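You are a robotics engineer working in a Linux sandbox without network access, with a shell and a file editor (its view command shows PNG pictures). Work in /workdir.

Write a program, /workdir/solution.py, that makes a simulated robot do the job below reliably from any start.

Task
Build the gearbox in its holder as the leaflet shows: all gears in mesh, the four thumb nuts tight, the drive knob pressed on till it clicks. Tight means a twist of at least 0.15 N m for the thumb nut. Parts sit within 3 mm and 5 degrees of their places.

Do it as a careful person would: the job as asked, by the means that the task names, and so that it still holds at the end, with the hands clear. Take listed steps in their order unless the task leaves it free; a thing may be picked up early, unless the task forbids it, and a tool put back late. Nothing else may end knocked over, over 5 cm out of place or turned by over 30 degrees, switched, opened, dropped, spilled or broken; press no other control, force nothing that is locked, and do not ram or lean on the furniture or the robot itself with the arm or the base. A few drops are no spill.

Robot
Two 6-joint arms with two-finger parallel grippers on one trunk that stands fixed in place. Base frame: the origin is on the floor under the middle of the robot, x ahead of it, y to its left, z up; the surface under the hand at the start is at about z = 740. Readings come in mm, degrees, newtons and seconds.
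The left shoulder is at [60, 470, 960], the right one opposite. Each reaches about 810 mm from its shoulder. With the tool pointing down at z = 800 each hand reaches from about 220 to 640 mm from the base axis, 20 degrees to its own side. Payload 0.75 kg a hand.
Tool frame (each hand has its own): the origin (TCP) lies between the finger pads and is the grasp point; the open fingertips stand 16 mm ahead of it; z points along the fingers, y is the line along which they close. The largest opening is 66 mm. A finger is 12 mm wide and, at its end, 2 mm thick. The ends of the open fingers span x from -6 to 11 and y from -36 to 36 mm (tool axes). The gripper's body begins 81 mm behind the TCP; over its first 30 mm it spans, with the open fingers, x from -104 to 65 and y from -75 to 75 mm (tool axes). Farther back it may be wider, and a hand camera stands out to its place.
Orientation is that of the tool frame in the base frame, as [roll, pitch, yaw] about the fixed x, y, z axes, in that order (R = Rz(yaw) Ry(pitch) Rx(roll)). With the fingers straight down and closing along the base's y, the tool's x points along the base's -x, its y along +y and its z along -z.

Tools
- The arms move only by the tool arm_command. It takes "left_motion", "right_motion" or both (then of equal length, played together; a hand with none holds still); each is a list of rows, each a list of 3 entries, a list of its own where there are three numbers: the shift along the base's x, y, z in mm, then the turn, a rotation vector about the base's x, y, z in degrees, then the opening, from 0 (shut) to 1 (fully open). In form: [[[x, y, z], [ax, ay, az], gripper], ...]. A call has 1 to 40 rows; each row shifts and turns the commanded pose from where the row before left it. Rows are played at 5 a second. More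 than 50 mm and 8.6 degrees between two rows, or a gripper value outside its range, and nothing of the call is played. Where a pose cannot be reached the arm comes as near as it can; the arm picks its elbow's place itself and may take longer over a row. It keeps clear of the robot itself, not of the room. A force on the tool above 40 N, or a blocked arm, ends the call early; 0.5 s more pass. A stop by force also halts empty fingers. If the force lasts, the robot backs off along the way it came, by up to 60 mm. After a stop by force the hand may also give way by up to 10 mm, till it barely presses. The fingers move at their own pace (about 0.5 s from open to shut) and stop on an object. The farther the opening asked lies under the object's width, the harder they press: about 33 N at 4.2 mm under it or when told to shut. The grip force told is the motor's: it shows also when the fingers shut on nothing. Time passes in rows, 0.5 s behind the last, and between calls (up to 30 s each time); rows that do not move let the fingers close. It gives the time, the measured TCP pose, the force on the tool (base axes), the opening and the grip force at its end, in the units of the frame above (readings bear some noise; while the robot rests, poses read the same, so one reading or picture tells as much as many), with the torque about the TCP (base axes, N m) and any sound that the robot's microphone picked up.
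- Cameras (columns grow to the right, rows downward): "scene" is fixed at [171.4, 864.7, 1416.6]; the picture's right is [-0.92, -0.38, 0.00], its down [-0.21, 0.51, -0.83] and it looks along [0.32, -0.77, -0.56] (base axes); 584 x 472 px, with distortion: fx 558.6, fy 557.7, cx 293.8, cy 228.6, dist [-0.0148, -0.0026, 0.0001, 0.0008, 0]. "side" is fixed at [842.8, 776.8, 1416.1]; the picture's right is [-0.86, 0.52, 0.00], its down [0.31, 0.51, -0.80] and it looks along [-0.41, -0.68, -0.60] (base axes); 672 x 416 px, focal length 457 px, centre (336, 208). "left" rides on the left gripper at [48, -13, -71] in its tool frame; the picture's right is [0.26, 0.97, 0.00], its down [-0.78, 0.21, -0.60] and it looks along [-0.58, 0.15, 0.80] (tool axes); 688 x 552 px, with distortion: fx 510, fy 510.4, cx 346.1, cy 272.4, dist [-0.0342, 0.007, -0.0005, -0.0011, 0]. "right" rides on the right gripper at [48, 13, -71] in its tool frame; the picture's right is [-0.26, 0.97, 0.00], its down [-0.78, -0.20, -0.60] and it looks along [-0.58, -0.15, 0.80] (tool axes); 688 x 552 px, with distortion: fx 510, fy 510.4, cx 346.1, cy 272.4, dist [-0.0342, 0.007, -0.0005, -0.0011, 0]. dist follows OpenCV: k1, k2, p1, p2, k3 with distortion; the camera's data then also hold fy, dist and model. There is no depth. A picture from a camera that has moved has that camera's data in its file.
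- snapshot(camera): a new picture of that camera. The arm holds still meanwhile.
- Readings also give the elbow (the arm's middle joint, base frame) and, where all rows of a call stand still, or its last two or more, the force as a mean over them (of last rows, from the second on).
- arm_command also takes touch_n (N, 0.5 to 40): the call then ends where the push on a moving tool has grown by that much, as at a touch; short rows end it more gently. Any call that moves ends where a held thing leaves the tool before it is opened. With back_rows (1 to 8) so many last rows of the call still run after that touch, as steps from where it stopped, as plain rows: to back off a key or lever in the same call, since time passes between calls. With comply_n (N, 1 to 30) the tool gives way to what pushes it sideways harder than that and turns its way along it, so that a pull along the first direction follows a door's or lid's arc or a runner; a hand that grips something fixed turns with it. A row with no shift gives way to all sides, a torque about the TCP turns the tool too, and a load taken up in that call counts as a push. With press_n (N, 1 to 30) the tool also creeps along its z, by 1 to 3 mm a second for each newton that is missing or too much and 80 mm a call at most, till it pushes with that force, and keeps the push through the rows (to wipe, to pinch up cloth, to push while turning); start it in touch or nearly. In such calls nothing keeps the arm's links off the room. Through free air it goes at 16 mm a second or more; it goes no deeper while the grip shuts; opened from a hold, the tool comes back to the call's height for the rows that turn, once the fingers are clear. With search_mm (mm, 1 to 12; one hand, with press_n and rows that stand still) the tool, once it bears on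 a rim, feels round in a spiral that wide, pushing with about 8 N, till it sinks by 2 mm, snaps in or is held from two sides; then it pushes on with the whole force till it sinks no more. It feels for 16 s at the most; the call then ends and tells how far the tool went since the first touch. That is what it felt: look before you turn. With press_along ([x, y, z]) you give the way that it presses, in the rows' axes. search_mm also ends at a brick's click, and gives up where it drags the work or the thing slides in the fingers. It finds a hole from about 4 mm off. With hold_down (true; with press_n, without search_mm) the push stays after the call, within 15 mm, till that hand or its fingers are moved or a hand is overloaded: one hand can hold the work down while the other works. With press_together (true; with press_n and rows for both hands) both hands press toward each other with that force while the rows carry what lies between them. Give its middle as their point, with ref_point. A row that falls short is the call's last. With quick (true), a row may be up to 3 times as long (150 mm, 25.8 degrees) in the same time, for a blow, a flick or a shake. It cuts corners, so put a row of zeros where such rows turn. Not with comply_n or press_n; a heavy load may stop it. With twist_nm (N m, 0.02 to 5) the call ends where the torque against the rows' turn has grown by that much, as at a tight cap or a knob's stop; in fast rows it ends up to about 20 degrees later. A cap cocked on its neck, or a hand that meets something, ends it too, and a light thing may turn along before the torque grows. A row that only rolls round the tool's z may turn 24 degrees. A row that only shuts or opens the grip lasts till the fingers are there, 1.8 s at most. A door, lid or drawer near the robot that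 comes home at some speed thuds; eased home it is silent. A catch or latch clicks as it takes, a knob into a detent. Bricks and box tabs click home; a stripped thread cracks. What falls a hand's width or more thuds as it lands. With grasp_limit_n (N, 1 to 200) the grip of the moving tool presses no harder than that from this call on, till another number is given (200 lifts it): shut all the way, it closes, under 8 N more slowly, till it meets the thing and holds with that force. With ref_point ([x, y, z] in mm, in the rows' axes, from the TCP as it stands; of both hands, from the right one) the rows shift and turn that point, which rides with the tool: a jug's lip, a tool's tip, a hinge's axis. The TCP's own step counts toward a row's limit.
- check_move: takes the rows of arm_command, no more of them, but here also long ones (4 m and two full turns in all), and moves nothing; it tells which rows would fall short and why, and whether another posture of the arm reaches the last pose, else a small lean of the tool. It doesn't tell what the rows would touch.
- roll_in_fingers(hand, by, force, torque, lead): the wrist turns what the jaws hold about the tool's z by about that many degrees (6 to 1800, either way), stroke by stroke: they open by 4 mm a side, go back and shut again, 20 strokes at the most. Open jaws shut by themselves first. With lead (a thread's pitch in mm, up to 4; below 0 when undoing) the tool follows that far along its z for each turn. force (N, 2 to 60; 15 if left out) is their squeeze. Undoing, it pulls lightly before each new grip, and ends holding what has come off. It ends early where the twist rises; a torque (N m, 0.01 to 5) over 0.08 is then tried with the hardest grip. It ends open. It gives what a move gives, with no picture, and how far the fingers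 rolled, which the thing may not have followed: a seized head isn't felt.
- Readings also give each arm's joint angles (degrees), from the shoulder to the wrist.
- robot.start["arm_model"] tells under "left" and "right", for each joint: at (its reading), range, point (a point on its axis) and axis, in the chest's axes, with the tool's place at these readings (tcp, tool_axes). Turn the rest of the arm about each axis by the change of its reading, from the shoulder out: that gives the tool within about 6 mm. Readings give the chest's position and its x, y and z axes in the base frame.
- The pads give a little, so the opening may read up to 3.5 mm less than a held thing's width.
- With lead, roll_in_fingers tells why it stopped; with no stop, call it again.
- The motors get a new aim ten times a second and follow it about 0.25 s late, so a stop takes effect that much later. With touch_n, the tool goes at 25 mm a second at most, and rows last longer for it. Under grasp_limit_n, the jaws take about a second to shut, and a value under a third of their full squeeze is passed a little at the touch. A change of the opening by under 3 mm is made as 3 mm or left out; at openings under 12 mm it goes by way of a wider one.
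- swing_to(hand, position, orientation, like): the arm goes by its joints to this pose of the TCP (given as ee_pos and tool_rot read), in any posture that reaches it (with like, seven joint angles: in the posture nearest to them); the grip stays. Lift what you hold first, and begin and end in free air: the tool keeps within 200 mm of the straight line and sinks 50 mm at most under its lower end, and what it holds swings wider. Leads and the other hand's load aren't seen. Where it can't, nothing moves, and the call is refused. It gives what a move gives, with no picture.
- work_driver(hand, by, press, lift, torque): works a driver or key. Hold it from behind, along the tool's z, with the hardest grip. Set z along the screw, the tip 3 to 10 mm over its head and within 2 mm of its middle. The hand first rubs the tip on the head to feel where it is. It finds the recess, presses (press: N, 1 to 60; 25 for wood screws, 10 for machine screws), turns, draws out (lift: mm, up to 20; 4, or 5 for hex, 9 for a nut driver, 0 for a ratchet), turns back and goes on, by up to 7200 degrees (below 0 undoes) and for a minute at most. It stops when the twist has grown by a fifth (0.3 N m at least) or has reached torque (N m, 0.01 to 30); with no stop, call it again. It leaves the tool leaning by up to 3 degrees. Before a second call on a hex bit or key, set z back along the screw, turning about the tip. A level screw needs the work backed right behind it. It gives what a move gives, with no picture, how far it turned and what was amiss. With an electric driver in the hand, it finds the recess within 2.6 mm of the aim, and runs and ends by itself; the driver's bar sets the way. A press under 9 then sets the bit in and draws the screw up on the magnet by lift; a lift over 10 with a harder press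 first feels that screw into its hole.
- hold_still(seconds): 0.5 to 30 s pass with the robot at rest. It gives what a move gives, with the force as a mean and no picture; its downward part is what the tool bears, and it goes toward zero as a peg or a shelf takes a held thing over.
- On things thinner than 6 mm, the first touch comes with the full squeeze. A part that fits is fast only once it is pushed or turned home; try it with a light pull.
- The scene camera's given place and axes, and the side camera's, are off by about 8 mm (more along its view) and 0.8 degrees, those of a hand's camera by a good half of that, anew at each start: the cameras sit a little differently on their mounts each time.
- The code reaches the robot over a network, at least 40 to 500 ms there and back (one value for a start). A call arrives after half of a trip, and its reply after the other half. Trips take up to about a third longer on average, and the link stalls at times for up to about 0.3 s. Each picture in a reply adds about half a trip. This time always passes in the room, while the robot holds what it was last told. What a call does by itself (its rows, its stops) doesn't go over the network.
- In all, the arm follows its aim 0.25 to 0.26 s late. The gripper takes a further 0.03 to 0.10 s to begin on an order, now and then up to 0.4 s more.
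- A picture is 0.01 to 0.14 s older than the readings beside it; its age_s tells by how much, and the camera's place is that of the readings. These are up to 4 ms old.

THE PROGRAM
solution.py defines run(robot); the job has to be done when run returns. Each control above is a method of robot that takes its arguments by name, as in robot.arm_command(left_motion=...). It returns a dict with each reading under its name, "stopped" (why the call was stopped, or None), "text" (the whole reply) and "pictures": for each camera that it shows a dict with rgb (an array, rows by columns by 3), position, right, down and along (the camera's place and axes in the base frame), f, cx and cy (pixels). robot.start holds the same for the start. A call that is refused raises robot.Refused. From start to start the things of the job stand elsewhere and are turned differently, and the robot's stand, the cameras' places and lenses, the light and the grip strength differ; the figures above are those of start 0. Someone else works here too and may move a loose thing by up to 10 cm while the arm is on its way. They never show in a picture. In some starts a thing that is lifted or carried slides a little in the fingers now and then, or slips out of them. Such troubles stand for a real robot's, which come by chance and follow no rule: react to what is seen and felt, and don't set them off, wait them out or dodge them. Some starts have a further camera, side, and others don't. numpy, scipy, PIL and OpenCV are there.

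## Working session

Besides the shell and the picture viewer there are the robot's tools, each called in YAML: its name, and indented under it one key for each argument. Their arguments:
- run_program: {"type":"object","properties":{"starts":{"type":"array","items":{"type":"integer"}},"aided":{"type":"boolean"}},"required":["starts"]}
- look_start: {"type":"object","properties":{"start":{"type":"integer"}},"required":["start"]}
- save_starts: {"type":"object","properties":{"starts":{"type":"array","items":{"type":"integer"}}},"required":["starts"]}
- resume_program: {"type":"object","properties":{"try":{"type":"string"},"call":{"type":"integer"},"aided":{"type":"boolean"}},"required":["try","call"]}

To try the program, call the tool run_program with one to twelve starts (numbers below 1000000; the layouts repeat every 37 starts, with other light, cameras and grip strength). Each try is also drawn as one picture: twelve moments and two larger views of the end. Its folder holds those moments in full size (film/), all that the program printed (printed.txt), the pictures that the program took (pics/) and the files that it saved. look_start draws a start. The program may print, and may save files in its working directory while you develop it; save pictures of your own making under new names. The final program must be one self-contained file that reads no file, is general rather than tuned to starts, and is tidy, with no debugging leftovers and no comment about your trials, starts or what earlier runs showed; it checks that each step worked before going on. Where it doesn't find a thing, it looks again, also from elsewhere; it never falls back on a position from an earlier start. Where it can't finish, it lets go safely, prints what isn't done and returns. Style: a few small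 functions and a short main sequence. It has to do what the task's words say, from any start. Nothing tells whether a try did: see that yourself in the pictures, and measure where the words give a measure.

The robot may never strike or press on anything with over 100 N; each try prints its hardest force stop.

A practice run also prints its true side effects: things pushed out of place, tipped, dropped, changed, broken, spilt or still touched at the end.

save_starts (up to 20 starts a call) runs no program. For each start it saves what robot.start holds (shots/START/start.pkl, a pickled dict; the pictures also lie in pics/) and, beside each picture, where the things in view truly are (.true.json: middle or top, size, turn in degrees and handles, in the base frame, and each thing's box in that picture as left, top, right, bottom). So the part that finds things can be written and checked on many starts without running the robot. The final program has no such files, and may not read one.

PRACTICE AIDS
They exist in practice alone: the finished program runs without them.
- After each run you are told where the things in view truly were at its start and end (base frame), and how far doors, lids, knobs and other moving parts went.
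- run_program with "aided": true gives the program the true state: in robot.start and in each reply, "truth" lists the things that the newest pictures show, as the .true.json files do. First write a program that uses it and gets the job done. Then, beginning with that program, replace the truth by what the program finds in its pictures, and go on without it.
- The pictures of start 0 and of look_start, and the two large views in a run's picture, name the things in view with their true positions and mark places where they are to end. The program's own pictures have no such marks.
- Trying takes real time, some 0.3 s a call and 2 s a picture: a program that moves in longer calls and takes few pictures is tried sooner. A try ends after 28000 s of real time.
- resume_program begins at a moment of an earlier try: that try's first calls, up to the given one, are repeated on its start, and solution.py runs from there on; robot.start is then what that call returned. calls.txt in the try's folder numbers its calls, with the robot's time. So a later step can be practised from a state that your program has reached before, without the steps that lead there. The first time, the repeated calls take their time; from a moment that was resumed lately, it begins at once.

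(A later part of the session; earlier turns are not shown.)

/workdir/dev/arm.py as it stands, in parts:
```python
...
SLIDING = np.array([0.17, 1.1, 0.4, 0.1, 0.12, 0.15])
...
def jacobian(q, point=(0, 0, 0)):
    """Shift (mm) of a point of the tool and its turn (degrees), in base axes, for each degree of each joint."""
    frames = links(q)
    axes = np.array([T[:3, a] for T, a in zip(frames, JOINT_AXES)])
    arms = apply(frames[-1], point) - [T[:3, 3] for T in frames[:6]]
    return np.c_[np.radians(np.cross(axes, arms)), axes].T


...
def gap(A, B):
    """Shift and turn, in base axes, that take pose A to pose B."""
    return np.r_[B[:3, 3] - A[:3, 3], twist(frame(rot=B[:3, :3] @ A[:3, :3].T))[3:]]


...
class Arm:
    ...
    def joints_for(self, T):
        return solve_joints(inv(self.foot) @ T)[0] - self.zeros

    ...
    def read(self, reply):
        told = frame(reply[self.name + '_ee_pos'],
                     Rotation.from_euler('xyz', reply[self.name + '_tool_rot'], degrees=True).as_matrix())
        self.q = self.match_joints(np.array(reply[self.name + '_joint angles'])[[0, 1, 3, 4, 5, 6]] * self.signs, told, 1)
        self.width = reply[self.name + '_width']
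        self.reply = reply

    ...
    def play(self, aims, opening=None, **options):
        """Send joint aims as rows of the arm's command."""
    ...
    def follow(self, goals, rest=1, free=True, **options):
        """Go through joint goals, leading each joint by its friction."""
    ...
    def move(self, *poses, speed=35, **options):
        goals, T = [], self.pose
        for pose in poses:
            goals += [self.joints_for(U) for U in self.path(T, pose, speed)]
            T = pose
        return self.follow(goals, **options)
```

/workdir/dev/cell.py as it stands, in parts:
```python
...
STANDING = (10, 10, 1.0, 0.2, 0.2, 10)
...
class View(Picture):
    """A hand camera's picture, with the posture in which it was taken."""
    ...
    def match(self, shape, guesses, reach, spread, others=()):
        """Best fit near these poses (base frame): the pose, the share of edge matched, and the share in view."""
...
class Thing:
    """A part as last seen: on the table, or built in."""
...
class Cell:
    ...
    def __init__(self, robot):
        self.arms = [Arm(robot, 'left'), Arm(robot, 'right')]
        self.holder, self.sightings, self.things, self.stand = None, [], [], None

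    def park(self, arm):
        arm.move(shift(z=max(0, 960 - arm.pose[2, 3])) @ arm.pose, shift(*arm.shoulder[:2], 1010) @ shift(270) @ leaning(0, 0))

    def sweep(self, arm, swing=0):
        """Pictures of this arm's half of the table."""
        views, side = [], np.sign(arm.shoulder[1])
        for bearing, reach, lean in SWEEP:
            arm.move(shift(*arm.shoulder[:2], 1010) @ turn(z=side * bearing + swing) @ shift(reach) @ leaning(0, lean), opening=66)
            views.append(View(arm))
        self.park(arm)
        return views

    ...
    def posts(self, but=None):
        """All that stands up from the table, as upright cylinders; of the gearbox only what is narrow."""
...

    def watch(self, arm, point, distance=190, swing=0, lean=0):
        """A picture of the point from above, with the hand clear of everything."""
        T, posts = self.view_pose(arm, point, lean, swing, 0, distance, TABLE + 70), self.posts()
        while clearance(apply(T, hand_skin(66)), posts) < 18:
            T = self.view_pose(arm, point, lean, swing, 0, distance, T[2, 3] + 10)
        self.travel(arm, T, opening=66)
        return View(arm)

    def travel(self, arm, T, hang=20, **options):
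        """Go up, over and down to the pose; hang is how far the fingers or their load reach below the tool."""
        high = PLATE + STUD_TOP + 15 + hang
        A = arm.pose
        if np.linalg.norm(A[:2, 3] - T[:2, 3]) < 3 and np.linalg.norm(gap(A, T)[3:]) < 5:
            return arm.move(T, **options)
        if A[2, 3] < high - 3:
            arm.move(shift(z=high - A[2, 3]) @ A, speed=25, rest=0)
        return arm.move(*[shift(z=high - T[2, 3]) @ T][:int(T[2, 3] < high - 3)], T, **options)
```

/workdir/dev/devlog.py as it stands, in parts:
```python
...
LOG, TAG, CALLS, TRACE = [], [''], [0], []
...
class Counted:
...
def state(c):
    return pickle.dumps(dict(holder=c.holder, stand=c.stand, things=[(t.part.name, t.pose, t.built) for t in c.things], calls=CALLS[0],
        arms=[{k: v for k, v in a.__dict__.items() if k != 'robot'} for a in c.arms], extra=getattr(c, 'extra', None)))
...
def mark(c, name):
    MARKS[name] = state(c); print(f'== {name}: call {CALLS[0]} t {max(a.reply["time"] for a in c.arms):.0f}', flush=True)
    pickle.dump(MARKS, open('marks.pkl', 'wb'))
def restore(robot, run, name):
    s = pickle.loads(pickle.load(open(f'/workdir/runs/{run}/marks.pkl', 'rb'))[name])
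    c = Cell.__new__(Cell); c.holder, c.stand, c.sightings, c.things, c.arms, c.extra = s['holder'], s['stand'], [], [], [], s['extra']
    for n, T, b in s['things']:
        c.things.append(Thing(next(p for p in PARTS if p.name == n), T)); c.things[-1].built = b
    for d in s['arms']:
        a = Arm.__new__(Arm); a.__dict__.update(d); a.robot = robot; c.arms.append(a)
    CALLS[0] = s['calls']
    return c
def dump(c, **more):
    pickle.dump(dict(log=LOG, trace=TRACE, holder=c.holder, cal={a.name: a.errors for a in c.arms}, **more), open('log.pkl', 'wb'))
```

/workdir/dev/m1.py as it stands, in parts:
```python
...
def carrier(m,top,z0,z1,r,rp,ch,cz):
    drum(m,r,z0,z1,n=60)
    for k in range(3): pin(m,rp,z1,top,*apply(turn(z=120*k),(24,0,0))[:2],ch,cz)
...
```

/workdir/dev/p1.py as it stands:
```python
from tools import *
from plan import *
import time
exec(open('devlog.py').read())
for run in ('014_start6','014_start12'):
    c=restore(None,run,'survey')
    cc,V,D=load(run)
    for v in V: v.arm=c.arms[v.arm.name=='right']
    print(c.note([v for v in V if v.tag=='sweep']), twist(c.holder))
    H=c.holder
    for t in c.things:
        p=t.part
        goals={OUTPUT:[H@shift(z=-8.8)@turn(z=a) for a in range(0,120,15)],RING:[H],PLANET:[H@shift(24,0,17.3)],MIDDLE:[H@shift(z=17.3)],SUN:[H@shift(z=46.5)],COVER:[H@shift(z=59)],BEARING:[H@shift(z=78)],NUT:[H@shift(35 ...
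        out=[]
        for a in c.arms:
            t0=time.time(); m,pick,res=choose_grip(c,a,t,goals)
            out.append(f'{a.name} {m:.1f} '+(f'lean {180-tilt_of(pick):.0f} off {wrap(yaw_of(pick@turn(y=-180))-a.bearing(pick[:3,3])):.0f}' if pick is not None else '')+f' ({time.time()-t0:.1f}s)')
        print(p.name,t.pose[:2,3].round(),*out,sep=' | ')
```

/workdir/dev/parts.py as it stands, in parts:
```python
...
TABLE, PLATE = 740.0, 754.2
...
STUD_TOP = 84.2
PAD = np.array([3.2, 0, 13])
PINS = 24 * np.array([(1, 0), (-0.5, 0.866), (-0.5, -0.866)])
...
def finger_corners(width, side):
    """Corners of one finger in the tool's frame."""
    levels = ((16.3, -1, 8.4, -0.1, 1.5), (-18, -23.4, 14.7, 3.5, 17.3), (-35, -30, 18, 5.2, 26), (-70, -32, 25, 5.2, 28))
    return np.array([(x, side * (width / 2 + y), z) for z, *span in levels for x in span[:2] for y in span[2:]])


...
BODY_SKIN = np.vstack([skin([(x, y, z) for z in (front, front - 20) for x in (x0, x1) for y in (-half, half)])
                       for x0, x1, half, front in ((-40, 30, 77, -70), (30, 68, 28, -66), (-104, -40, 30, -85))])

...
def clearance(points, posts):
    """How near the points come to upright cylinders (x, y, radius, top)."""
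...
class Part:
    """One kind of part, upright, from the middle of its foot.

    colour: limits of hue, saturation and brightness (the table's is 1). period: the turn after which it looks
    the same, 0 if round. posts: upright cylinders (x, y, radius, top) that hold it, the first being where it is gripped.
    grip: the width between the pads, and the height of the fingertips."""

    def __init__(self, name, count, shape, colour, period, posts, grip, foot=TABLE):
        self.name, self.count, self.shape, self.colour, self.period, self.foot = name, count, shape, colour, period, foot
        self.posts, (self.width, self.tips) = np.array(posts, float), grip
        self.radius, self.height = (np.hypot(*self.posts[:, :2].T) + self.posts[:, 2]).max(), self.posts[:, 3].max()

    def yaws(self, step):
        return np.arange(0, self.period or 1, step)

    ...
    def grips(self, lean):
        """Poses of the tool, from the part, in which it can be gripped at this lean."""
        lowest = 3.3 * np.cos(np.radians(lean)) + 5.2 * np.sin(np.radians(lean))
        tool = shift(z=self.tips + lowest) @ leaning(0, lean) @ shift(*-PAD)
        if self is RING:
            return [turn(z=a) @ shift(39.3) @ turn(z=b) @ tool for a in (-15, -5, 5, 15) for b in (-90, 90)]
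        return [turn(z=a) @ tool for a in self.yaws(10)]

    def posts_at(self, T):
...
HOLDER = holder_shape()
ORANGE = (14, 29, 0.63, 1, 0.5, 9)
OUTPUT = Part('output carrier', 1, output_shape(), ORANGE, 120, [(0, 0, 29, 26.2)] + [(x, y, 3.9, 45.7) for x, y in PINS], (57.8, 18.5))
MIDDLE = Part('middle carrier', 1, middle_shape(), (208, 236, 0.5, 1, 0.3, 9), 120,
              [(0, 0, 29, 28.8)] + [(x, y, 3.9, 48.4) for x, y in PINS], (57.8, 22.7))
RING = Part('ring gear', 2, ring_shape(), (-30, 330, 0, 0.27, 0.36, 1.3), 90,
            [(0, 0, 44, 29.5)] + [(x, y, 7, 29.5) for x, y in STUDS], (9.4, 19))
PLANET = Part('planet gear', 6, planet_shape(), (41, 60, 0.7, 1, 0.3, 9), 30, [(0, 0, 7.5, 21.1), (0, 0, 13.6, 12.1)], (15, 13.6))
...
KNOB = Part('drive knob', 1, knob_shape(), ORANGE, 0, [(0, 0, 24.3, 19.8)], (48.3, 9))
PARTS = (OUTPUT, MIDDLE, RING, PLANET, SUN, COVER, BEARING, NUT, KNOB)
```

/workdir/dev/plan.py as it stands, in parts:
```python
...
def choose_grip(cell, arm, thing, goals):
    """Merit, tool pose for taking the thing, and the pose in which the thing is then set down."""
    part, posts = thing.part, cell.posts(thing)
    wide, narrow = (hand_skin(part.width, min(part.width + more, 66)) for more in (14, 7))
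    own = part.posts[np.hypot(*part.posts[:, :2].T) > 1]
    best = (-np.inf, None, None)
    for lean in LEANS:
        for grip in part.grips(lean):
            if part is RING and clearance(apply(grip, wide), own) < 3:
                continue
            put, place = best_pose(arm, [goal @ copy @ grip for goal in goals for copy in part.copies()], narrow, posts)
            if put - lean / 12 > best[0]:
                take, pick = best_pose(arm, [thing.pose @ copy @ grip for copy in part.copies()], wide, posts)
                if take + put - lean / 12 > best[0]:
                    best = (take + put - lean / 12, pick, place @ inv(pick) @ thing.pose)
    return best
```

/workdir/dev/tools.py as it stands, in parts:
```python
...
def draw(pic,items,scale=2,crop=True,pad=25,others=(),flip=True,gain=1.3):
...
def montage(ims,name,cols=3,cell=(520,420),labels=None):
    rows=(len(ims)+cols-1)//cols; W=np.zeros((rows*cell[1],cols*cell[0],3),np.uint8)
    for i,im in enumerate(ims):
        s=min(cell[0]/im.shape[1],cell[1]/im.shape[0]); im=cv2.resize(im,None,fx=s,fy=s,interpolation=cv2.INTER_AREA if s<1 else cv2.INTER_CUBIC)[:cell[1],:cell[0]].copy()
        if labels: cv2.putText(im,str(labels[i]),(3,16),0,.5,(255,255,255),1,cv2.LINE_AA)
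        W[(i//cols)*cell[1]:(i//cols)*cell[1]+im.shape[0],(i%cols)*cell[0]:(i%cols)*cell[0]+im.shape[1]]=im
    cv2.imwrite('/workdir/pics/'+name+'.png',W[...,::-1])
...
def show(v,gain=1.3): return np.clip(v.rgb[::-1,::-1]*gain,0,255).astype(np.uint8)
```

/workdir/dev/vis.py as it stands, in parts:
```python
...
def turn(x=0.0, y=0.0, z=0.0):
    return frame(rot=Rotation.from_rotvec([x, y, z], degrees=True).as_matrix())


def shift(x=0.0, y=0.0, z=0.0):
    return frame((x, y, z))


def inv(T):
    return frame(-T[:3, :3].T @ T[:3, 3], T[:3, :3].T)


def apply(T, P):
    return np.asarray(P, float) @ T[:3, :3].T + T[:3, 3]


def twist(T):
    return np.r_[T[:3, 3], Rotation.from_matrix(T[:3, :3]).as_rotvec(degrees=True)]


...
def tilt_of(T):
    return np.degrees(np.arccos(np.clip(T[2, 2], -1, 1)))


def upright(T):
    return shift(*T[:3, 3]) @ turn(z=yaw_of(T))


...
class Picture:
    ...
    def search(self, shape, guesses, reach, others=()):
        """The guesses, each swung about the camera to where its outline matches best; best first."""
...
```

View /workdir/pics/a.png

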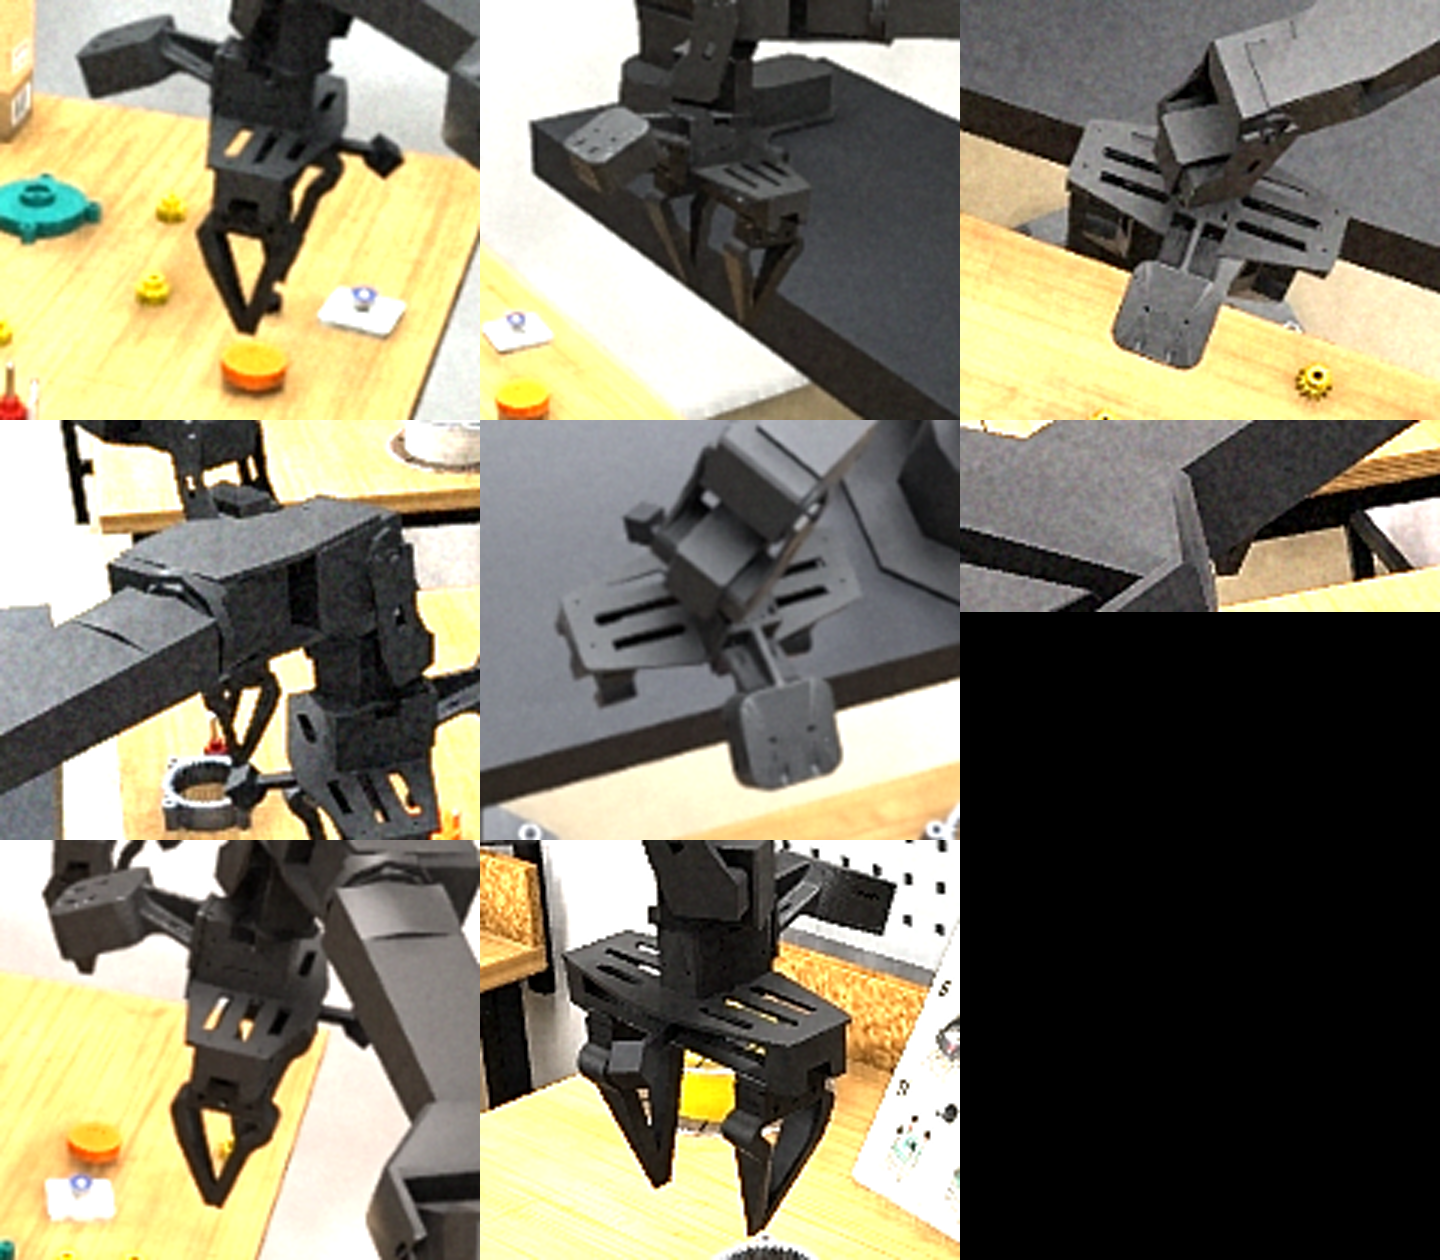

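```bash
cd /workdir/dev; python3 - <<'E'
s=open('parts.py').read()
s=s.replace("(-70, -32, 25, 5.2, 28))","(-75, -32, 25, 5.2, 28))")
s=s.replace("((-40, 30, 77, -70), (30, 68, 28, -66), (-104, -40, 30, -85))","((-40, 35, 77, -84), (38, 66, 27, -66), (-104, -40, 30, -81))")
s=s.replace("""        return [turn(z=a) @ tool for a in self.yaws(10)]
""","""        if self in (OUTPUT, MIDDLE):
            return [shift(*PINS[0]) @ turn(z=180 + a) @ tool for a in range(-70, 71, 10)]
        return [turn(z=a) @ tool for a in self.yaws(10)]
""")
s=s.replace("(57.8, 18.5)","(7.8, 33)").replace("(57.8, 22.7)","(7.8, 35.5)")
s=s.replace("""    the same, 0 if round. posts: upright cylinders (x, y, radius, top) that hold it, the first being where it is gripped.
""","""    the same, 0 if round. posts: upright cylinders (x, y, radius, top) that hold it, the first being its body.
""")
open('parts.py','w').write(s)
s=open('plan.py').read()
s=s.replace("""    own = part.posts[np.hypot(*part.posts[:, :2].T) > 1]
""","""    own = part.posts[1:] if part is RING else part.posts[2:]
""").replace("if part is RING and clearance(apply(grip, wide), own) < 3:","if part in (RING, OUTPUT, MIDDLE) and clearance(apply(grip, wide), own) < 3:")
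open('plan.py','w').write(s)
E
python3 p1.py | grep -v -E 'nut|planet'
```

```text
True [527.43  -3.65 754.2    0.     0.   179.61]
output carrier | [395. 130.] | left -8.9 lean 25 off 16 (1.2s) | right -10.7 lean 30 off 0 (1.4s)
middle carrier | [ 559. -131.] | left -inf  (0.2s) | right -7.5 lean 20 off 19 (0.2s)
ring gear | [431. 260.] | left -10.4 lean 25 off 24 (0.2s) | right -inf  (0.2s)
ring gear | [634. 307.] | left -10.3 lean 25 off 23 (0.1s) | right -inf  (0.2s)
sun gear | [541. 188.] | left -6.0 lean 30 off -0 (0.1s) | right -inf  (0.1s)
cover | [ 616. -370.] | left -inf  (0.1s) | right -6.0 lean 30 off 12 (0.1s)
ball bearing | [ 392. -235.] | left -inf  (0.1s) | right -6.1 lean 30 off 25 (0.1s)
drive knob | [ 498. -313.] | left -inf  (0.1s) | right -6.0 lean 30 off -20 (0.1s)
True [530.12 102.82 754.2    0.     0.     0.3 ]
output carrier | [512. 441.] | left -5.6 lean 0 off -20 (2.0s) | right -inf  (0.5s)
middle carrier | [548. 230.] | left -5.0 lean 8 off -17 (0.2s) | right -inf  (0.1s)
ring gear | [421. 292.] | left -5.9 lean 8 off 1 (0.2s) | right -inf  (0.1s)
ring gear | [350. 481.] | left -6.2 lean 8 off -17 (0.2s) | right -inf  (0.1s)
sun gear | [676. 285.] | left -5.5 lean 25 off -0 (0.2s) | right -inf  (0.1s)
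cover | [525. -69.] | left -7.6 lean 40 off 3 (0.2s) | right -inf  (0.1s)
ball bearing | [ 468. -241.] | left -inf  (0.2s) | right -inf  (0.1s)
drive knob | [618. -70.] | left -inf  (0.2s) | right -inf  (0.1s)
```

```bash
cd /workdir/dev; cat > build.sh <<'E'
#!/bin/bash
cd /workdir/dev; cat vis.py arm.py parts.py cell.py plan.py job.py devlog.py "$@" | grep -v -E '^from (vis|arm|parts|cell|job|plan|tools|devlog) import' > ../solution.py; python3 -m py_compile ../solution.py
E
python3 - <<'E'
s=open('arm.py').read()
s+='''
    def grip(self, opening):
        """Move the fingers alone, with the joints left at ease where they stand."""
        self.play([self.q], opening)
        return self.play([self.aim])

    def line_up(self, T, point, lever, within):
        """Nudge the joints till a swing of the shoulder alone would bring the tool's point to its place at T.

        The lever (mm) is how far from that point a wrong yaw tells."""
        for tries in range(6):
            J, step = jacobian(self.q + self.zeros, point), self.joints_for(T) - self.q
            miss = np.r_[apply(T, point) - apply(self.pose, point), gap(self.pose, T)[3:]]
            left = miss - J[:, 1] * miss[2] / J[2, 1]
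            amiss = np.hypot(*left[:2]) + lever * abs(np.radians(left[5]))
            say('   line', (turn(z=-self.q[0])[:3, :3] @ left[:3])[:2], left[3:], 'h %.1f' % -miss[2], self.aim - self.q)  # dev
            if amiss < within + 0.06 * tries or tries == 5:
                return amiss
            step[3:] *= np.abs(step[3:]) > (0.8, 0.8, 0.8 if lever < 20 else 9)
            if lever * abs(np.radians(left[5])) > 0.3:
                step[5] = 0
                free = [0, 1, 2, 5]
                step[free] = np.linalg.solve(J[np.ix_([0, 1, 2, 5], free)], (miss - J[:, 3:5] @ step[3:5])[[0, 1, 2, 5]])
            else:
                step[:3] = np.linalg.solve(J[:3, :3], miss[:3] - J[:3, 3:] @ step[3:])
            step[:3] *= np.abs(step[:3]) > (0.02, np.inf, 0.04)
            lead, way = self.aim - self.q, np.sign(step)
            held = np.clip(lead, -SLIDING * (9, 0.8, 9, 9, 9, 9), SLIDING * (9, 0.8, 9, 9, 9, 9))
            self.play(2 * [self.q + step + np.where(way == 0, held, way * np.maximum(way * lead, 0.85 * SLIDING))])

    def dip(self, depth):
        """Lower the tool by its shoulder alone, so that the other joints keep their places."""
        aim = self.aim.copy()
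        step = -depth / jacobian(self.q + self.zeros)[2, 1]
        aim[1] = self.q[1] + step + np.sign(step) * SLIDING[1]
        return self.play([aim - (0, step / 2, 0, 0, 0, 0), aim, aim])
'''
open('arm.py','w').write(s)
s=open('devlog.py').read()
s+='''def say(*a): print(*a, flush=True)
'''
s=s.replace("    for n, T, b in s['things']:","    c.busy = s.get('busy')\n    for n, T, b in s['things']:").replace("holder=c.holder, stand=c.stand,","holder=c.holder, stand=c.stand, busy=c.busy,")
open('devlog.py','w').write(s)
s=open('cell.py').read()
s=s.replace("self.holder, self.sightings, self.things, self.stand = None, [], [], None","self.holder, self.sightings, self.things, self.stand, self.busy = None, [], [], None, None")
s=s.replace('''    def sweep(self''','''    def use(self, arm):
        """Get the other arm out of this one's way."""
        for other in self.arms:
            if other is not arm and other.name == self.busy:
                self.park(other)
        self.busy = arm.name

    def sweep(self''')
s=s.replace("high = PLATE + STUD_TOP + 15 + hang","high = PLATE + 112 + hang")
s=s.replace('''    def watch(self''','''    def around(self, thing, T):
        """Shapes and poses of what may hide part of a thing at this pose."""
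        near = [(other.part.shape, other.pose) for other in self.things
                if other is not thing and np.linalg.norm(other.pose[:2, 3] - T[:2, 3]) < 100]
        return near + [(HOLDER, self.holder)]

    def watch(self''')
open('cell.py','w').write(s)
E
cat > job.py <<'E'
from plan import *

IN_HAND = (2, 2, 2, 4, 4, 8)


class Load:
    """A thing in a hand."""

    def __init__(self, cell, arm, thing):
        self.cell, self.arm, self.thing, self.part = cell, arm, thing, thing.part
        self.held = inv(arm.pose) @ thing.pose

    @property
    def pose(self):
        return self.arm.pose @ self.held

    def tool_for(self, T):
        return T @ inv(self.held)

    def look(self):
        """See how the thing lies in the fingers now."""
        view = View(self.arm)
        T = inv(self.arm.mount) @ self.held
        fits = [view.fit(self.part.shape, U, IN_HAND, [view.fingers], (8, 6, 4, 3, 2, 2), prior=T)
                for U in [T] + [U for _, U in view.search(self.part.shape, [T], 20, [view.fingers])]]
        T, share, _ = max(fits, key=lambda fit: fit[1])
        say('  in hand', twist(inv(self.held) @ self.arm.mount @ T), 'share %.2f' % share, 'width', self.arm.width)  # dev
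        LOG[-1].update(tag='held', part=self.part.name, T=T)  # dev
        if share > 0.5:
            self.held = self.arm.mount @ T
        return share > 0.5

    def height(self, goal):
        return self.pose[2, 3] - goal[2, 3]

    def go(self, T, **options):
        return self.arm.move(self.tool_for(T), **options)

    def sink(self, goal, step=7):
        """One short step down toward the goal; gives how far the thing went."""
        before = self.height(goal)
        heights = np.linspace(before, max(before - step, -4), 4)[1:]
        self.arm.follow([self.arm.joints_for(self.tool_for(shift(z=z) @ goal)) for z in heights], free=False)
        e = twist(inv(goal) @ self.pose)  # dev
        say('   sink', e, self.arm.aim - self.arm.q, self.arm.reply['left_contact_force' if self.arm.name == 'left' else 'right_contact_force'])  # dev
        return before - self.height(goal)

    def let_go(self):
        self.thing.pose = upright(self.pose)
        self.arm.grip(min(self.part.width + 7, 66))
        self.arm.move(shift(z=30) @ self.arm.pose, speed=12, rest=0)


def check_place(cell, view, thing, reach):
    """Whether the picture shows the loose thing about where it was; if so its pose is brought up to date."""
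    turns = (0, -8, 8) if thing.part.period else (0,)
    T, share, seen = view.match(thing.part.shape, [thing.pose @ turn(z=a) for a in turns], reach, STANDING, cell.around(thing, thing.pose))
    say('  place', thing.part.name, twist(inv(thing.pose) @ T), 'share %.2f seen %.2f' % (share, seen))  # dev
    LOG[-1].update(tag='place', part=thing.part.name, T=inv(view.camera) @ T)  # dev
    if share > 0.6 and abs(T[2, 3] - thing.pose[2, 3]) < 4:
        thing.pose = upright(T)
    return share > 0.6


def take(cell, arm, thing, goals):
    """Pick a loose thing up in a grip that suits the goals."""
    part = thing.part
    cell.use(arm)
    if not check_place(cell, cell.watch(arm, apply(thing.pose, (0, 0, part.height / 2))), thing, 20):
        return None
    merit, pick, goal = choose_grip(cell, arm, thing, goals)
    say('  grip', arm.name, 'merit %.1f lean %.0f' % (merit, 180 - tilt_of(pick)))  # dev
    grip = inv(thing.pose) @ pick
    cell.travel(arm, shift(z=22) @ pick, opening=min(part.width + 14, 66))
    if not check_place(cell, View(arm), thing, 12):
        return None
    pick = thing.pose @ grip
    arm.move(shift(z=4) @ pick, speed=8)
    arm.line_up(pick, PAD, 0, 0.9)
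    arm.dip(arm.pose[2, 3] - pick[2, 3])
    say('  at pick', twist(inv(pick) @ arm.pose))  # dev
    arm.grip(0)
    load = Load(cell, arm, thing)
    say('  closed', twist(inv(pick) @ arm.pose), arm.width)  # dev
    arm.move(shift(z=30) @ arm.pose, speed=10)
    load.look()
    return load, goal


def insert(load, goal, entry, lever=0):
    """Lower the load on to its goal; entry is the height above it at which the two first meet."""
    arm, cell = load.arm, load.cell
    cell.travel(arm, load.tool_for(shift(z=entry + 14) @ goal), hang=arm.pose[2, 3] - load.pose[2, 3])
    load.look()
    load.go(shift(z=entry + 4) @ goal, speed=5)
    for attempt in range(8):
        arm.line_up(load.tool_for(shift(z=entry) @ goal), load.held[:3, 3], lever, 0.5)
        arm.dip(load.height(goal) - entry + 4)
        say('   dip', twist(inv(goal) @ load.pose), arm.aim - arm.q)  # dev
        while load.sink(goal) > 1:
            pass
        if load.height(goal) < 1.5:
            return True
        load.look()
        arm.dip(-5)
    return False


def fit(cell, part, goals, entry, lever=0):
    loose = [thing for thing in cell.things if thing.part is part and not thing.built]
    _, arm, thing = max(((choose_grip(cell, arm, thing, goals)[0], arm, thing) for thing in loose for arm in cell.arms), key=lambda plan: plan[0])
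    load, goal = take(cell, arm, thing, goals)
    done = insert(load, goal, entry, lever)
    load.let_go()
    thing.built = True
    view = cell.watch(arm, apply(goal, (0, 0, part.height / 2)))
    thing.pose = goal
    check_place(cell, view, thing, 10)
    return thing


def planets(cell, carrier):
    for x, y in PINS:
        seat = apply(inv(cell.holder) @ carrier.pose, (x, y, carrier.part.posts[0, 3]))
        angle = np.degrees(np.arctan2(seat[1], seat[0]))
        fit(cell, PLANET, [cell.holder @ shift(*seat) @ turn(z=15 - 2 * angle)], 19.5)
        mark(cell, 'planet %d' % sum(t.built and t.part is PLANET for t in cell.things))  # dev
E
cat > exp13.py <<'E'
def run(robot):
    robot=Counted(robot); c=restore(robot,'014_start12','survey')
    try:
        c.things.append(Thing(KNOB,shift(618,-71,740)))
        out=fit(c,OUTPUT,[c.holder@shift(z=-8.8)@turn(z=a) for a in range(0,120,15)],8.8); mark(c,'output')
        fit(c,RING,[c.holder],STUD_TOP,50); mark(c,'ring')
        planets(c,out)
    finally: dump(c)
E
./build.sh exp13.py
```

```text
(no output)
```

resume_program:
  try: "014_start12"
  call: 86

```text
start 12: the program ran to its end; ended at 528 s after 330 calls; force stops 0; side effects: none; picture: runs/016_start12/film.png
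truly, at the start (base frame, mm): output carrier middle [513.0, 438.0, 763.0], turned -53.0 degrees; middle carrier middle [548.0, 226.0, 764.0], turned 138.0 degrees; sun gear middle [678.0, 280.0, 766.0], turned -107.0 degrees; ring gear middle [352.0, 479.0, 755.0], turned 152.0 degrees; planet gear middle [542.0, -325.0, 750.0], turned -76.0 degrees; planet gear middle [400.0, 21.0, 750.0], turned 87.0 degrees; planet gear middle [333.0, -300.0, 750.0], turned -127.0 degrees; ring gear middle [422.0, 289.0, 755.0], turned 165.0 degrees; planet gear middle [375.0, -128.0, 750.0], turned 165.0 degrees; planet gear middle [349.0, 156.0, 750.0], turned -109.0 degrees; planet gear middle [345.0, -8.0, 750.0], turned -174.0 degrees; gearbox cover middle [524.0, -72.0, 753.0], turned -86.0 degrees; ball bearing middle [466.0, -243.0, 759.0], turned -107.0 degrees; thumb nut middle [608.0, 0.0, 747.0], turned 124.0 degrees; thumb nut middle [320.0, 356.0, 747.0], turned 56.0 degrees; thumb nut middle [318.0, 59.0, 747.0], turned 105.0 degrees
truly, at the end (base frame, mm): output carrier middle [531.0, 101.0, 769.0], turned -77.0 degrees; middle carrier middle [548.0, 226.0, 764.0], turned 138.0 degrees; sun gear middle [678.0, 280.0, 766.0], turned -107.0 degrees; ring gear middle [531.0, 100.0, 770.0], turned 90.0 degrees; planet gear middle [542.0, -325.0, 750.0], turned -76.0 degrees; planet gear middle [554.0, 106.0, 783.0], turned 150.0 degrees; planet gear middle [333.0, -300.0, 750.0], turned -127.0 degrees; ring gear middle [422.0, 289.0, 755.0], turned 165.0 degrees; planet gear middle [375.0, -128.0, 750.0], turned 165.0 degrees; planet gear middle [524.0, 78.0, 783.0], turned -56.0 degrees; planet gear middle [515.0, 118.0, 784.0], turned -141.0 degrees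; gearbox cover middle [524.0, -72.0, 753.0], turned -86.0 degrees; ball bearing middle [466.0, -243.0, 759.0], turned -107.0 degrees; thumb nut middle [608.0, 0.0, 747.0], turned 124.0 degrees; thumb nut middle [318.0, 59.0, 747.0], turned 105.0 degrees; thumb nut middle [416.0, -51.0, 747.0], turned 19.0 degrees
32 0.03] h -14.5 [-0.12 -0.8   0.72 -0.47  0.61  0.35]
   line [-1.19 -0.32] [0.24 0.35 0.  ] h -14.6 [-0.15 -0.76  1.03 -0.56  0.6   0.45]
   line [-0.69 -0.17] [0.34 0.54 0.19] h -14.2 [-0.15 -0.39  0.65 -0.78  1.17  0.64]
   dip [-1.32  5.73  8.9   1.17 -0.08 -0.07] [-0.   -1.64  0.64 -0.37  0.32  0.38]
   sink [ 0.21  0.24  3.82 -0.21 -0.09 -0.11] [ 0.18  1.52 -0.11 -0.09  0.16 -0.05] [-2.2, 0.6, 5.2]
   sink [ 1.04 -1.    1.77 -0.48 -0.54 -0.45] [ 0.24  1.76 -0.12 -0.59  0.2  -0.14] [1.3, -4.6, 10.2]
   sink [ 1.09 -0.94  1.87 -0.51 -0.45 -0.18] [ 0.22  1.82 -0.04 -0.5   0.02  0.02] [-0.4, -0.3, 7.1]
  in hand [-0.29 -0.35  0.49 -1.04  0.23  2.39] share 0.46 width 12.9
   line [-5.73 -0.67] [ 1.37  1.56 -0.17] h -16.5 [ 0.2  -1.57  0.14 -0.18 -0.27  0.12]
   line [-0.73 -0.99] [0.11 0.05 0.02] h -13.1 [ 0.05 -0.85 -0.21 -0.13  0.24  0.02]
   line [-0.65 -1.01] [-0.01  0.17  0.13] h -13.0 [-0.19 -0.81  0.46 -0.33  0.3   0.05]
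   line [-0.59 -0.88] [0.05 0.35 0.14] h -12.9 [-0.24 -0.65  0.33 -0.54  0.59  0.31]
   line [-0.67 -0.54] [0.18 0.56 0.26] h -12.9 [-0.27 -0.46  0.08 -0.74  1.03  0.53]
   line [1.38 0.45] [-0.25  0.11 -0.11] h -10.6 [-0.28 -0.37 -0.65 -0.54  1.    0.54]
   dip [-0.36  4.73 12.34  1.45 -0.27  0.19] [-0.29 -1.69  0.05 -0.13  0.02  0.01]
   sink [ 0.99  1.08  4.22  0.21 -0.21 -0.01] [ 0.15  1.07  0.21 -0.11 -0.15 -0.11] [0.0, -1.7, 3.2]
   sink [ 0.41 -0.99  1.61 -0.35 -0.13 -0.37] [ 0.13  1.65  0.1  -0.04  0.09 -0.43] [-1.7, -0.5, 9.0]
   sink [ 0.45 -1.01  1.62 -0.35 -0.21 -0.39] [ 0.13  1.76  0.13 -0.09 -0.05 -0.47] [-7.8, 5.9, 9.2]
  in hand [-0.05 -0.79  0.31 -1.98  0.34  1.76] share 0.43 width 12.9
   line [-6.11 -0.51] [1.46 1.68 0.1 ] h -17.4 [ 0.16 -1.45 -0.14 -0.27  0.11  0.04]
   line [-1.81 -0.16] [ 0.55  0.38 -0.05] h -14.6 [ 0.08 -0.85 -0.6  -0.39  0.9   0.54]
   line [-1.42 -0.3 ] [ 0.49  0.33 -0.04] h -14.4 [ 0.07 -0.8   0.77 -0.38  0.85  0.48]
   line [-0.16  0.03] [ 0.25  0.48 -0.04] h -13.3 [-0.03 -0.49  0.69 -0.76  0.91  0.82]
   dip [-1.08  5.4   8.99  0.91 -0.05 -0.02] [ 0.04 -1.47  0.31 -0.43  0.69  0.61]
   sink [ 0.18  0.17  3.22 -0.19 -0.18 -0.24] [ 0.21  1.44 -0.11 -0.19  0.23 -0.09] [1.0, -2.5, 4.0]
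   sink [ 0.76 -0.27  2.07 -0.25 -0.39  0.05] [ 0.25  1.7   0.25 -0.32 -0.46  0.01] [-1.4, 0.4, 7.4]
   sink [ 0.89 -1.3   1.45 -0.42 -0.43 -0.58] [ 0.19  1.75  0.03 -0.37  0.12 -0.46] [-0.8, -0.6, 8.3]
  place planet gear [ 0.84  0.91  0.71 -0.01 -0.04  1.61] share 0.82 seen 1.00
== planet 3: call 416 t 528
```

```bash
cd /workdir/runs/016_start12; head -100 printed.txt | cut -c1-125; grep -E '==|place|grip' printed.txt | tail -18
```

```text
  place output carrier [ 0.21 -0.26  0.11  0.01 -0.06  0.06] share 0.96 seen 1.00
  grip left merit -5.6 lean 0
  place output carrier [-0.25 -0.08 -0.    0.01  0.   -0.15] share 0.90 seen 0.46
   line [0.32 0.94] [ 0.56 -0.38 -0.42] h 4.3 [-0.3   1.06 -0.22  0.6  -0.08 -0.38]
   line [ 0.13 -1.64] [ 0.58 -0.36 -0.8 ] h 4.3 [-0.08  0.87 -0.37  0.62 -0.07 -0.36]
   line [ 0.19 -1.63] [ 0.58 -0.36 -0.9 ] h 4.2 [-0.36  0.86 -0.39  0.62 -0.06 -0.26]
   line [ 0.11 -0.14] [ 0.56 -0.3  -0.64] h 3.9 [-0.37  0.84 -0.42  0.6   0.01 -0.3 ]
  at pick [-0.77  0.36 -0.71  0.55 -0.18 -0.63]
  closed [-0.42 -0.96 -0.68  0.92 -0.15 -0.82] 6.7
  in hand [-0.11 -2.69  0.65 -0.51  0.47 -0.39] share 0.92 width 6.7
  in hand [-0.09 -0.01  0.33 -0.06 -0.06 -0.06] share 0.81 width 6.7
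   line [ 2.52 -0.78] [-0.1  -0.13 -0.32] h 1.9 [-0.21  1.35 -0.7  -0.1   0.55  0.1 ]
   line [-0.77  1.5 ] [ 0.06  0.05 -0.32] h 6.3 [-0.07  0.62 -0.06 -0.09  0.16  0.32]
   line [1.1 1.2] [-0.08 -0.13 -0.23] h 3.3 [ 0.25  0.6   0.05 -0.08  0.17  0.2 ]
   line [-1.04 -0.55] [ 0.08  0.08 -0.42] h 6.6 [ 0.2   0.63 -0.08 -0.08  0.18  0.22]
   line [ 0.35 -0.32] [-0.   -0.03 -0.41] h 3.8 [-0.17  0.59  0.17 -0.08  0.25  0.23]
   dip [ 0.46  0.08  8.13 -0.21 -0.15  0.3 ] [-0.19  1.65 -0.25 -0.09  0.82  0.11]
   sink [ 0.36 -0.05  0.79 -0.38 -0.26  0.04] [-0.21  1.58 -0.66 -0.06  0.92  0.14] [4.4, -2.0, 7.1]
   sink [ 1.12 -0.65  1.05 -0.49 -0.39 -0.07] [-0.21  1.95 -0.34 -0.08  0.39  0.03] [6.9, -3.5, 13.7]
  place output carrier [-0.42  0.25  0.2   0.02 -0.   -0.09] share 0.88 seen 0.92
== output: call 117 t 181
  place ring gear [ 0.32 -0.32  0.24 -0.02  0.06 -0.01] share 0.95 seen 1.00
  grip left merit -7.7 lean 0
  place ring gear [-0.34 -0.35 -0.32 -0.03  0.02  0.  ] share 0.86 seen 0.43
   line [2.   1.28] [-0.23 -0.71 -0.27] h 4.5 [ 0.21  1.12 -0.31 -0.18 -0.11  0.4 ]
   line [0.63 1.16] [-0.2  -0.38  0.63] h 4.4 [ 0.45  0.85 -0.63 -0.2   0.21  0.4 ]
   line [ 0.23 -0.23] [-0.22 -0.56  0.54] h 4.9 [ 0.4   0.82 -0.5  -0.19 -0.08  0.21]
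  at pick [0.21 1.09 0.82 0.05 0.61 0.27]
  closed [0.57 0.94 0.83 0.06 0.64 0.27] 8.1
  in hand [ 0.74 -0.49  1.03  0.18  0.02  2.64] share 0.79 width 8.1
  in hand [ 0.08  0.12  0.1  -0.18 -0.24  0.31] share 0.85 width 8.1
   line [ 0.2  -1.89] [-0.08 -0.37 -0.02] h 0.4 [-0.3   0.63 -0.17  0.28 -0.19 -0.17]
   line [ 0.06 -1.73] [-0.05 -0.34 -0.01] h 0.5 [-0.47  0.64 -0.18  0.28 -0.14 -0.16]
   line [-1.2   3.09] [ 0.16 -0.14  0.42] h -0.2 [-0.18  0.61 -0.26  0.31  0.2  -0.14]
   line [-0.94  1.22] [ 0.08 -0.02  0.27] h -1.6 [ 0.31  0.6   0.38  0.17  0.37 -0.23]
   line [1.64 1.25] [ 0.16 -0.33  0.32] h -8.1 [ 0.32  0.63 -0.56  0.43  0.74 -0.41]
   line [2.39 0.3 ] [-0.08 -0.56  0.22] h -6.6 [ 0.36  0.55 -0.6   0.4   0.18 -0.38]
   dip [-1.86  2.29 78.03  0.4   0.87 -0.19] [ 0.3  -1.38 -0.5   0.36  0.29 -0.42]
   sink [-2.26 -0.8  67.35 -0.12  0.32 -0.21] [-0.09  1.15 -0.36  0.4   0.43 -0.32] [4.3, -1.6, 2.6]
   sink [-0.93 -0.79 58.82 -0.04  0.23 -0.21] [ 0.21  0.93  0.46  0.28 -0.15 -0.35] [3.3, -3.3, 3.0]
   sink [-0.24 -1.02 50.16 -0.11  0.15 -0.17] [ 0.18  0.83  0.62  0.29 -0.11 -0.34] [4.3, -4.1, 3.4]
   sink [-0.53 -0.91 42.78 -0.22 -0.04 -0.12] [ 0.21  1.25  0.03  0.24  0.27 -0.25] [1.5, -1.5, 3.3]
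   sink [-0.31 -0.94 36.44 -0.27 -0.13 -0.09] [ 0.21  1.38 -0.03  0.22  0.31 -0.22] [4.2, -4.5, 3.8]
   sink [-0.39 -1.13 27.68 -0.43 -0.22 -0.15] [ 0.2   1.4  -0.55  0.29  0.98 -0.31] [5.6, -5.0, 2.7]
   sink [-0.25 -1.16 20.51 -0.38 -0.14 -0.21] [ 0.19  1.37 -0.17  0.3   0.53 -0.39] [-2.4, 2.1, 3.6]
   sink [-0.03 -1.34 12.76 -0.61 -0.38 -0.18] [ 0.18  1.61 -0.79  0.31  1.25 -0.37] [7.5, -6.9, 2.8]
   sink [ 0.14 -1.23  4.78 -0.63 -0.41 -0.09] [ 0.17  1.59 -0.8   0.3   1.32 -0.3 ] [7.5, -6.2, 3.0]
   sink [ 0.51 -1.27  1.16 -0.48 -0.36 -0.11] [ 0.17  1.73 -0.21  0.23  0.45 -0.29] [6.6, -4.9, 12.8]
   sink [ 0.49 -1.14  1.13 -0.45 -0.33 -0.1 ] [ 0.17  1.85 -0.11  0.23  0.18 -0.29] [6.2, -5.5, 14.7]
  place ring gear [-0.13  0.36  0.29  0.01 -0.05  0.14] share 0.92 seen 0.87
== ring: call 158 t 236
  place planet gear [-0.44  0.42 -0.09 -0.01 -0.03 -0.02] share 0.86 seen 1.00
  grip left merit -11.4 lean 25
  place planet gear [ 0.24  0.18 -0.15  0.01 -0.04  0.1 ] share 0.82 seen 1.00
   line [0.68 0.09] [-0.63  0.12 -0.33] h 3.7 [ 0.09  1.04 -0.25 -0.6  -0.33  0.45]
  at pick [ 0.05 -1.64  0.25 -0.15  0.22  0.27]
  closed [-0.86 -1.76  0.01 -0.19  0.01  0.57] 13.7
  in hand [-0.23 -3.19  1.57 -0.38  0.76 -0.22] share 0.86 width 13.7
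  in hand [-0.02  0.04 -0.01  0.16 -0.09 -0.11] share 0.82 width 13.7
   line [ 0.2  -0.24] [-0.7   0.    0.13] h 5.1 [ 0.3   0.9   0.16 -0.53 -0.36  0.19]
   dip [ 1.17  0.82 14.74  0.44 -0.73 -0.3 ] [ 0.22  1.2  -0.19 -0.51  0.09  0.11]
   sink [ 1.07  0.32  8.34  0.02 -0.52 -0.02] [ 0.25  1.08  0.48 -0.33 -0.5  -0.1 ] [1.9, -1.9, 2.1]
   sink [ 1.09  0.98  3.14 -0.1  -0.5  -0.08] [ 0.3   1.45 -0.05 -0.44 -0.25  0.04] [2.1, -2.1, 3.0]
   sink [ 1.28 -0.32  2.01 -0.53 -0.51  0.22] [ 0.32  1.75  0.07 -0.73 -0.45  0.43] [-2.1, 1.3, 8.1]
   sink [ 1.26 -0.91  1.66 -0.48 -0.39 -0.03] [ 0.23  1.71  0.14 -0.52 -0.31  0.03] [0.8, -2.7, 7.9]
  in hand [-0.21  0.34  0.1   0.75  0.43  0.13] share 0.86 width 13.7
   line [-4.99 -0.94] [ 1.15  0.9  -0.36] h -17.2 [ 0.25 -1.59  0.14 -0.49 -0.44  0.26]
   line [-0.71  0.81] [-0.2   0.35  0.29] h -14.6 [ 0.   -0.57  0.28 -0.78  0.3   0.43]
   line [-0.46  0.78] [-0.33  0.29  0.44] h -14.4 [ 0.23 -0.55  0.52 -0.78  0.22  0.23]
   line [-0.2   0.95] [-0.26  0.27  0.47] h -14.5 [ 0.29 -0.44  0.4  -0.73  0.37  0.23]
   line [-0.04  0.97] [-0.23  0.22  0.46] h -14.4 [ 0.36 -0.39  0.35 -0.68  0.39  0.22]
   line [0.04 1.26] [-0.21  0.23  0.5 ] h -14.2 [ 0.48 -0.33  0.26 -0.68  0.44  0.23]
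   dip [ 3.63  4.99 10.83  1.14 -0.88 -0.08] [ 0.27 -1.34 -0.03 -0.5  -0.1   0.15]
   sink [ 1.13 -1.46 11.94 -0.7  -0.41 -0.03] [ 0.25  1.92  0.16 -0.64 -0.38  0.07] [1.7, -3.5, 13.7]
  in hand [ 0.43 -1.35  0.19 -4.34 -1.55 -1.29] share 0.85 width 13.7
   line [-3.71 -2.26] [0.1  5.82 1.24] h -7.6 [ 0.25 -1.64  0.04 -0.51 -0.3   0.13]
   line [0.61 1.45] [-0.3   0.02 -0.08] h 25.4 [ 0.24 -0.76 -0.26 -0.79 -0.1   0.47]
   line [-2.61  0.81] [-0.35 -0.14 -0.22] h 36.6 [ 0.3  -0.75  1.46 -0.56 -1.2   0.06]
   line [1.12 0.13] [ 0.08 -0.07  0.01] h 21.8 [ 0.24 -0.73  0.96 -0.46 -0.79  0.23]
   line [-4.53 -0.58] [ 0.41  0.45 -0.08] h 31.9 [ 0.22 -0.73  1.04 -0.55 -0.99  0.24]
   line [-1.26  1.21] [0.33 0.14 0.22] h 24.5 [-0.1  -0.73  1.14 -0.41 -0.63  0.14]
   dip [-0.39  1.28 19.17 -0.4   0.   -0.24] [-0.01  1.94  0.06 -0.87 -0.08  0.55]
   sink [ 2.29 -1.53 17.79 -0.48 -0.74  0.19] [ 0.24  1.38  0.73 -0.79 -0.78  0.13] [-4.8, 5.4, 5.8]
   sink [ 1.75 -3.07 16.68 -0.84 -0.48  0.  ] [ 0.18  1.47  0.57 -0.76 -0.21  0.07] [4.0, -5.5, 9.5]
   sink [ 1.24 -1.55 14.96 -0.6  -0.49 -0.11] [ 0.25  1.58  0.29 -0.64 -0.23 -0.02] [0.2, -1.1, 7.0]
   sink [ 0.86 -1.16 12.32 -0.48 -0.38 -0.14] [ 0.24  1.53  0.25 -0.48 -0.17 -0.08] [2.8, -4.3, 5.7]
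   sink [ 0.66 -1.58 11.73 -0.61 -0.38 -0.07] [ 0.27  1.65  0.39 -0.54 -0.35 -0.01] [-5.8, 3.0, 8.8]
  in hand [-1.24  1.5   3.68 -4.04 -5.11  0.46] share 0.32 width 13.7
   line [-2.7  -1.02] [ 0.15  1.02 -0.13] h -5.9 [ 0.29 -1.66  0.74 -0.46 -0.84  0.02]
   line [ 0.08 -1.56] [-0.19  0.31 -0.07] h -6.2 [ 0.27 -0.85 -0.58 -0.88  0.3   0.37]
   line [0.03 0.59] [ 0.05 -0.05  0.09] h -5.6 [-0.25 -0.82 -0.41 -0.38  0.16  0.06]
   dip [-2.51 -0.09 20.97  0.1  -0.18 -0.02] [-0.01 -1.22  0.84 -0.47 -0.82  0.05]
   sink [ 2.16  0.66 12.58 -0.12 -0.86  0.07] [ 0.32  1.05  0.06 -0.83 -0.17  0.33] [-2.6, 2.3, 4.9]
   sink [ 0.32 -1.89 11.27 -0.75 -0.47 -0.1 ] [ 0.34  1.55  0.4  -0.73 -0.22  0.13] [1.0, -4.1, 11.3]
   sink [ 0.38 -1.59 11.57 -0.67 -0.45  0.05] [ 0.33  1.66  0.52 -0.64 -0.52  0.14] [-3.2, 0.3, 9.0]
  in hand [-0.92  1.03  3.22 -4.76 -4.48 -0.86] share 0.35 width 13.7
   line [-3.31 -0.61] [0.26 1.29 0.05] h -6.4 [ 0.37 -1.53  0.39 -0.62 -0.47  0.08]
   line [-0.24 -0.82] [-0.13  0.03 -0.41] h -1.2 [ 0.34 -0.87  0.25 -0.74 -0.36  0.41]
   line [0.46 1.15] [-0.06 -0.39 -0.2 ] h -1.5 [-0.16 -0.86  0.48 -0.32 -0.6   0.05]
   line [-3.34  1.2 ] [ 0.28  0.11 -0.06] h 3.2 [ 0.28 -0.86  0.28 -0.43 -0.32  0.07]
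  place ring gear [-0.34 -0.35 -0.32 -0.03  0.02  0.  ] share 0.86 seen 0.43
  place ring gear [-0.13  0.36  0.29  0.01 -0.05  0.14] share 0.92 seen 0.87
== ring: call 158 t 236
  place planet gear [-0.44  0.42 -0.09 -0.01 -0.03 -0.02] share 0.86 seen 1.00
  grip left merit -11.4 lean 25
  place planet gear [ 0.24  0.18 -0.15  0.01 -0.04  0.1 ] share 0.82 seen 1.00
  place planet gear [ 0.01 -6.38  0.05  0.01 -0.03 -7.34] share 0.41 seen 0.95
== planet 1: call 252 t 342
  place planet gear [ 0.04  0.74 -0.31 -0.02 -0.    0.03] share 0.84 seen 1.00
  grip left merit -9.2 lean 8
  place planet gear [ 0.07 -0.54  0.09 -0.04 -0.04 -0.01] share 0.86 seen 1.00
  place planet gear [-0.83 -0.56  0.45 -0.02 -0.02 -2.7 ] share 0.82 seen 0.76
== planet 2: call 345 t 447
  place planet gear [-0.03 -0.1  -0.13 -0.01 -0.    0.14] share 0.89 seen 1.00
  grip left merit -11.8 lean 25
  place planet gear [ 0.5   0.02  0.19  0.03 -0.03  0.09] share 0.85 seen 1.00
  place planet gear [ 0.84  0.91  0.71 -0.01 -0.04  1.61] share 0.82 seen 1.00
== planet 3: call 416 t 528
```

```bash
cd /workdir/dev; cat > v8.py <<'E'
from tools import *
from cell import *
import sys
c,V,D=load(sys.argv[1]); P={p.name:p for p in PARTS}
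sel=eval(sys.argv[2]) if len(sys.argv)>2 else range(len(V))
ims=[];lab=[]
for i in sel:
    v=V[i]
    if 'T' in v.log:
        im=draw(v,[(P[v.log['part']].shape,v.log['T'])],3,pad=int(sys.argv[3]) if len(sys.argv)>3 else 70,others=[v.fingers])
    else: im=show(v)
    ims.append(im); lab.append(f"{i} {v.tag} c{v.log['call']}")
n=len(ims); cols=1 if n==1 else 2 if n<=4 else 3 if n<=9 else 4
montage(ims,'a',cols,(1400//cols,1120//cols) if n>1 else (900,720),lab)
E
python3 v8.py 016_start12 "range(16)"
```

```text
(no output)
```

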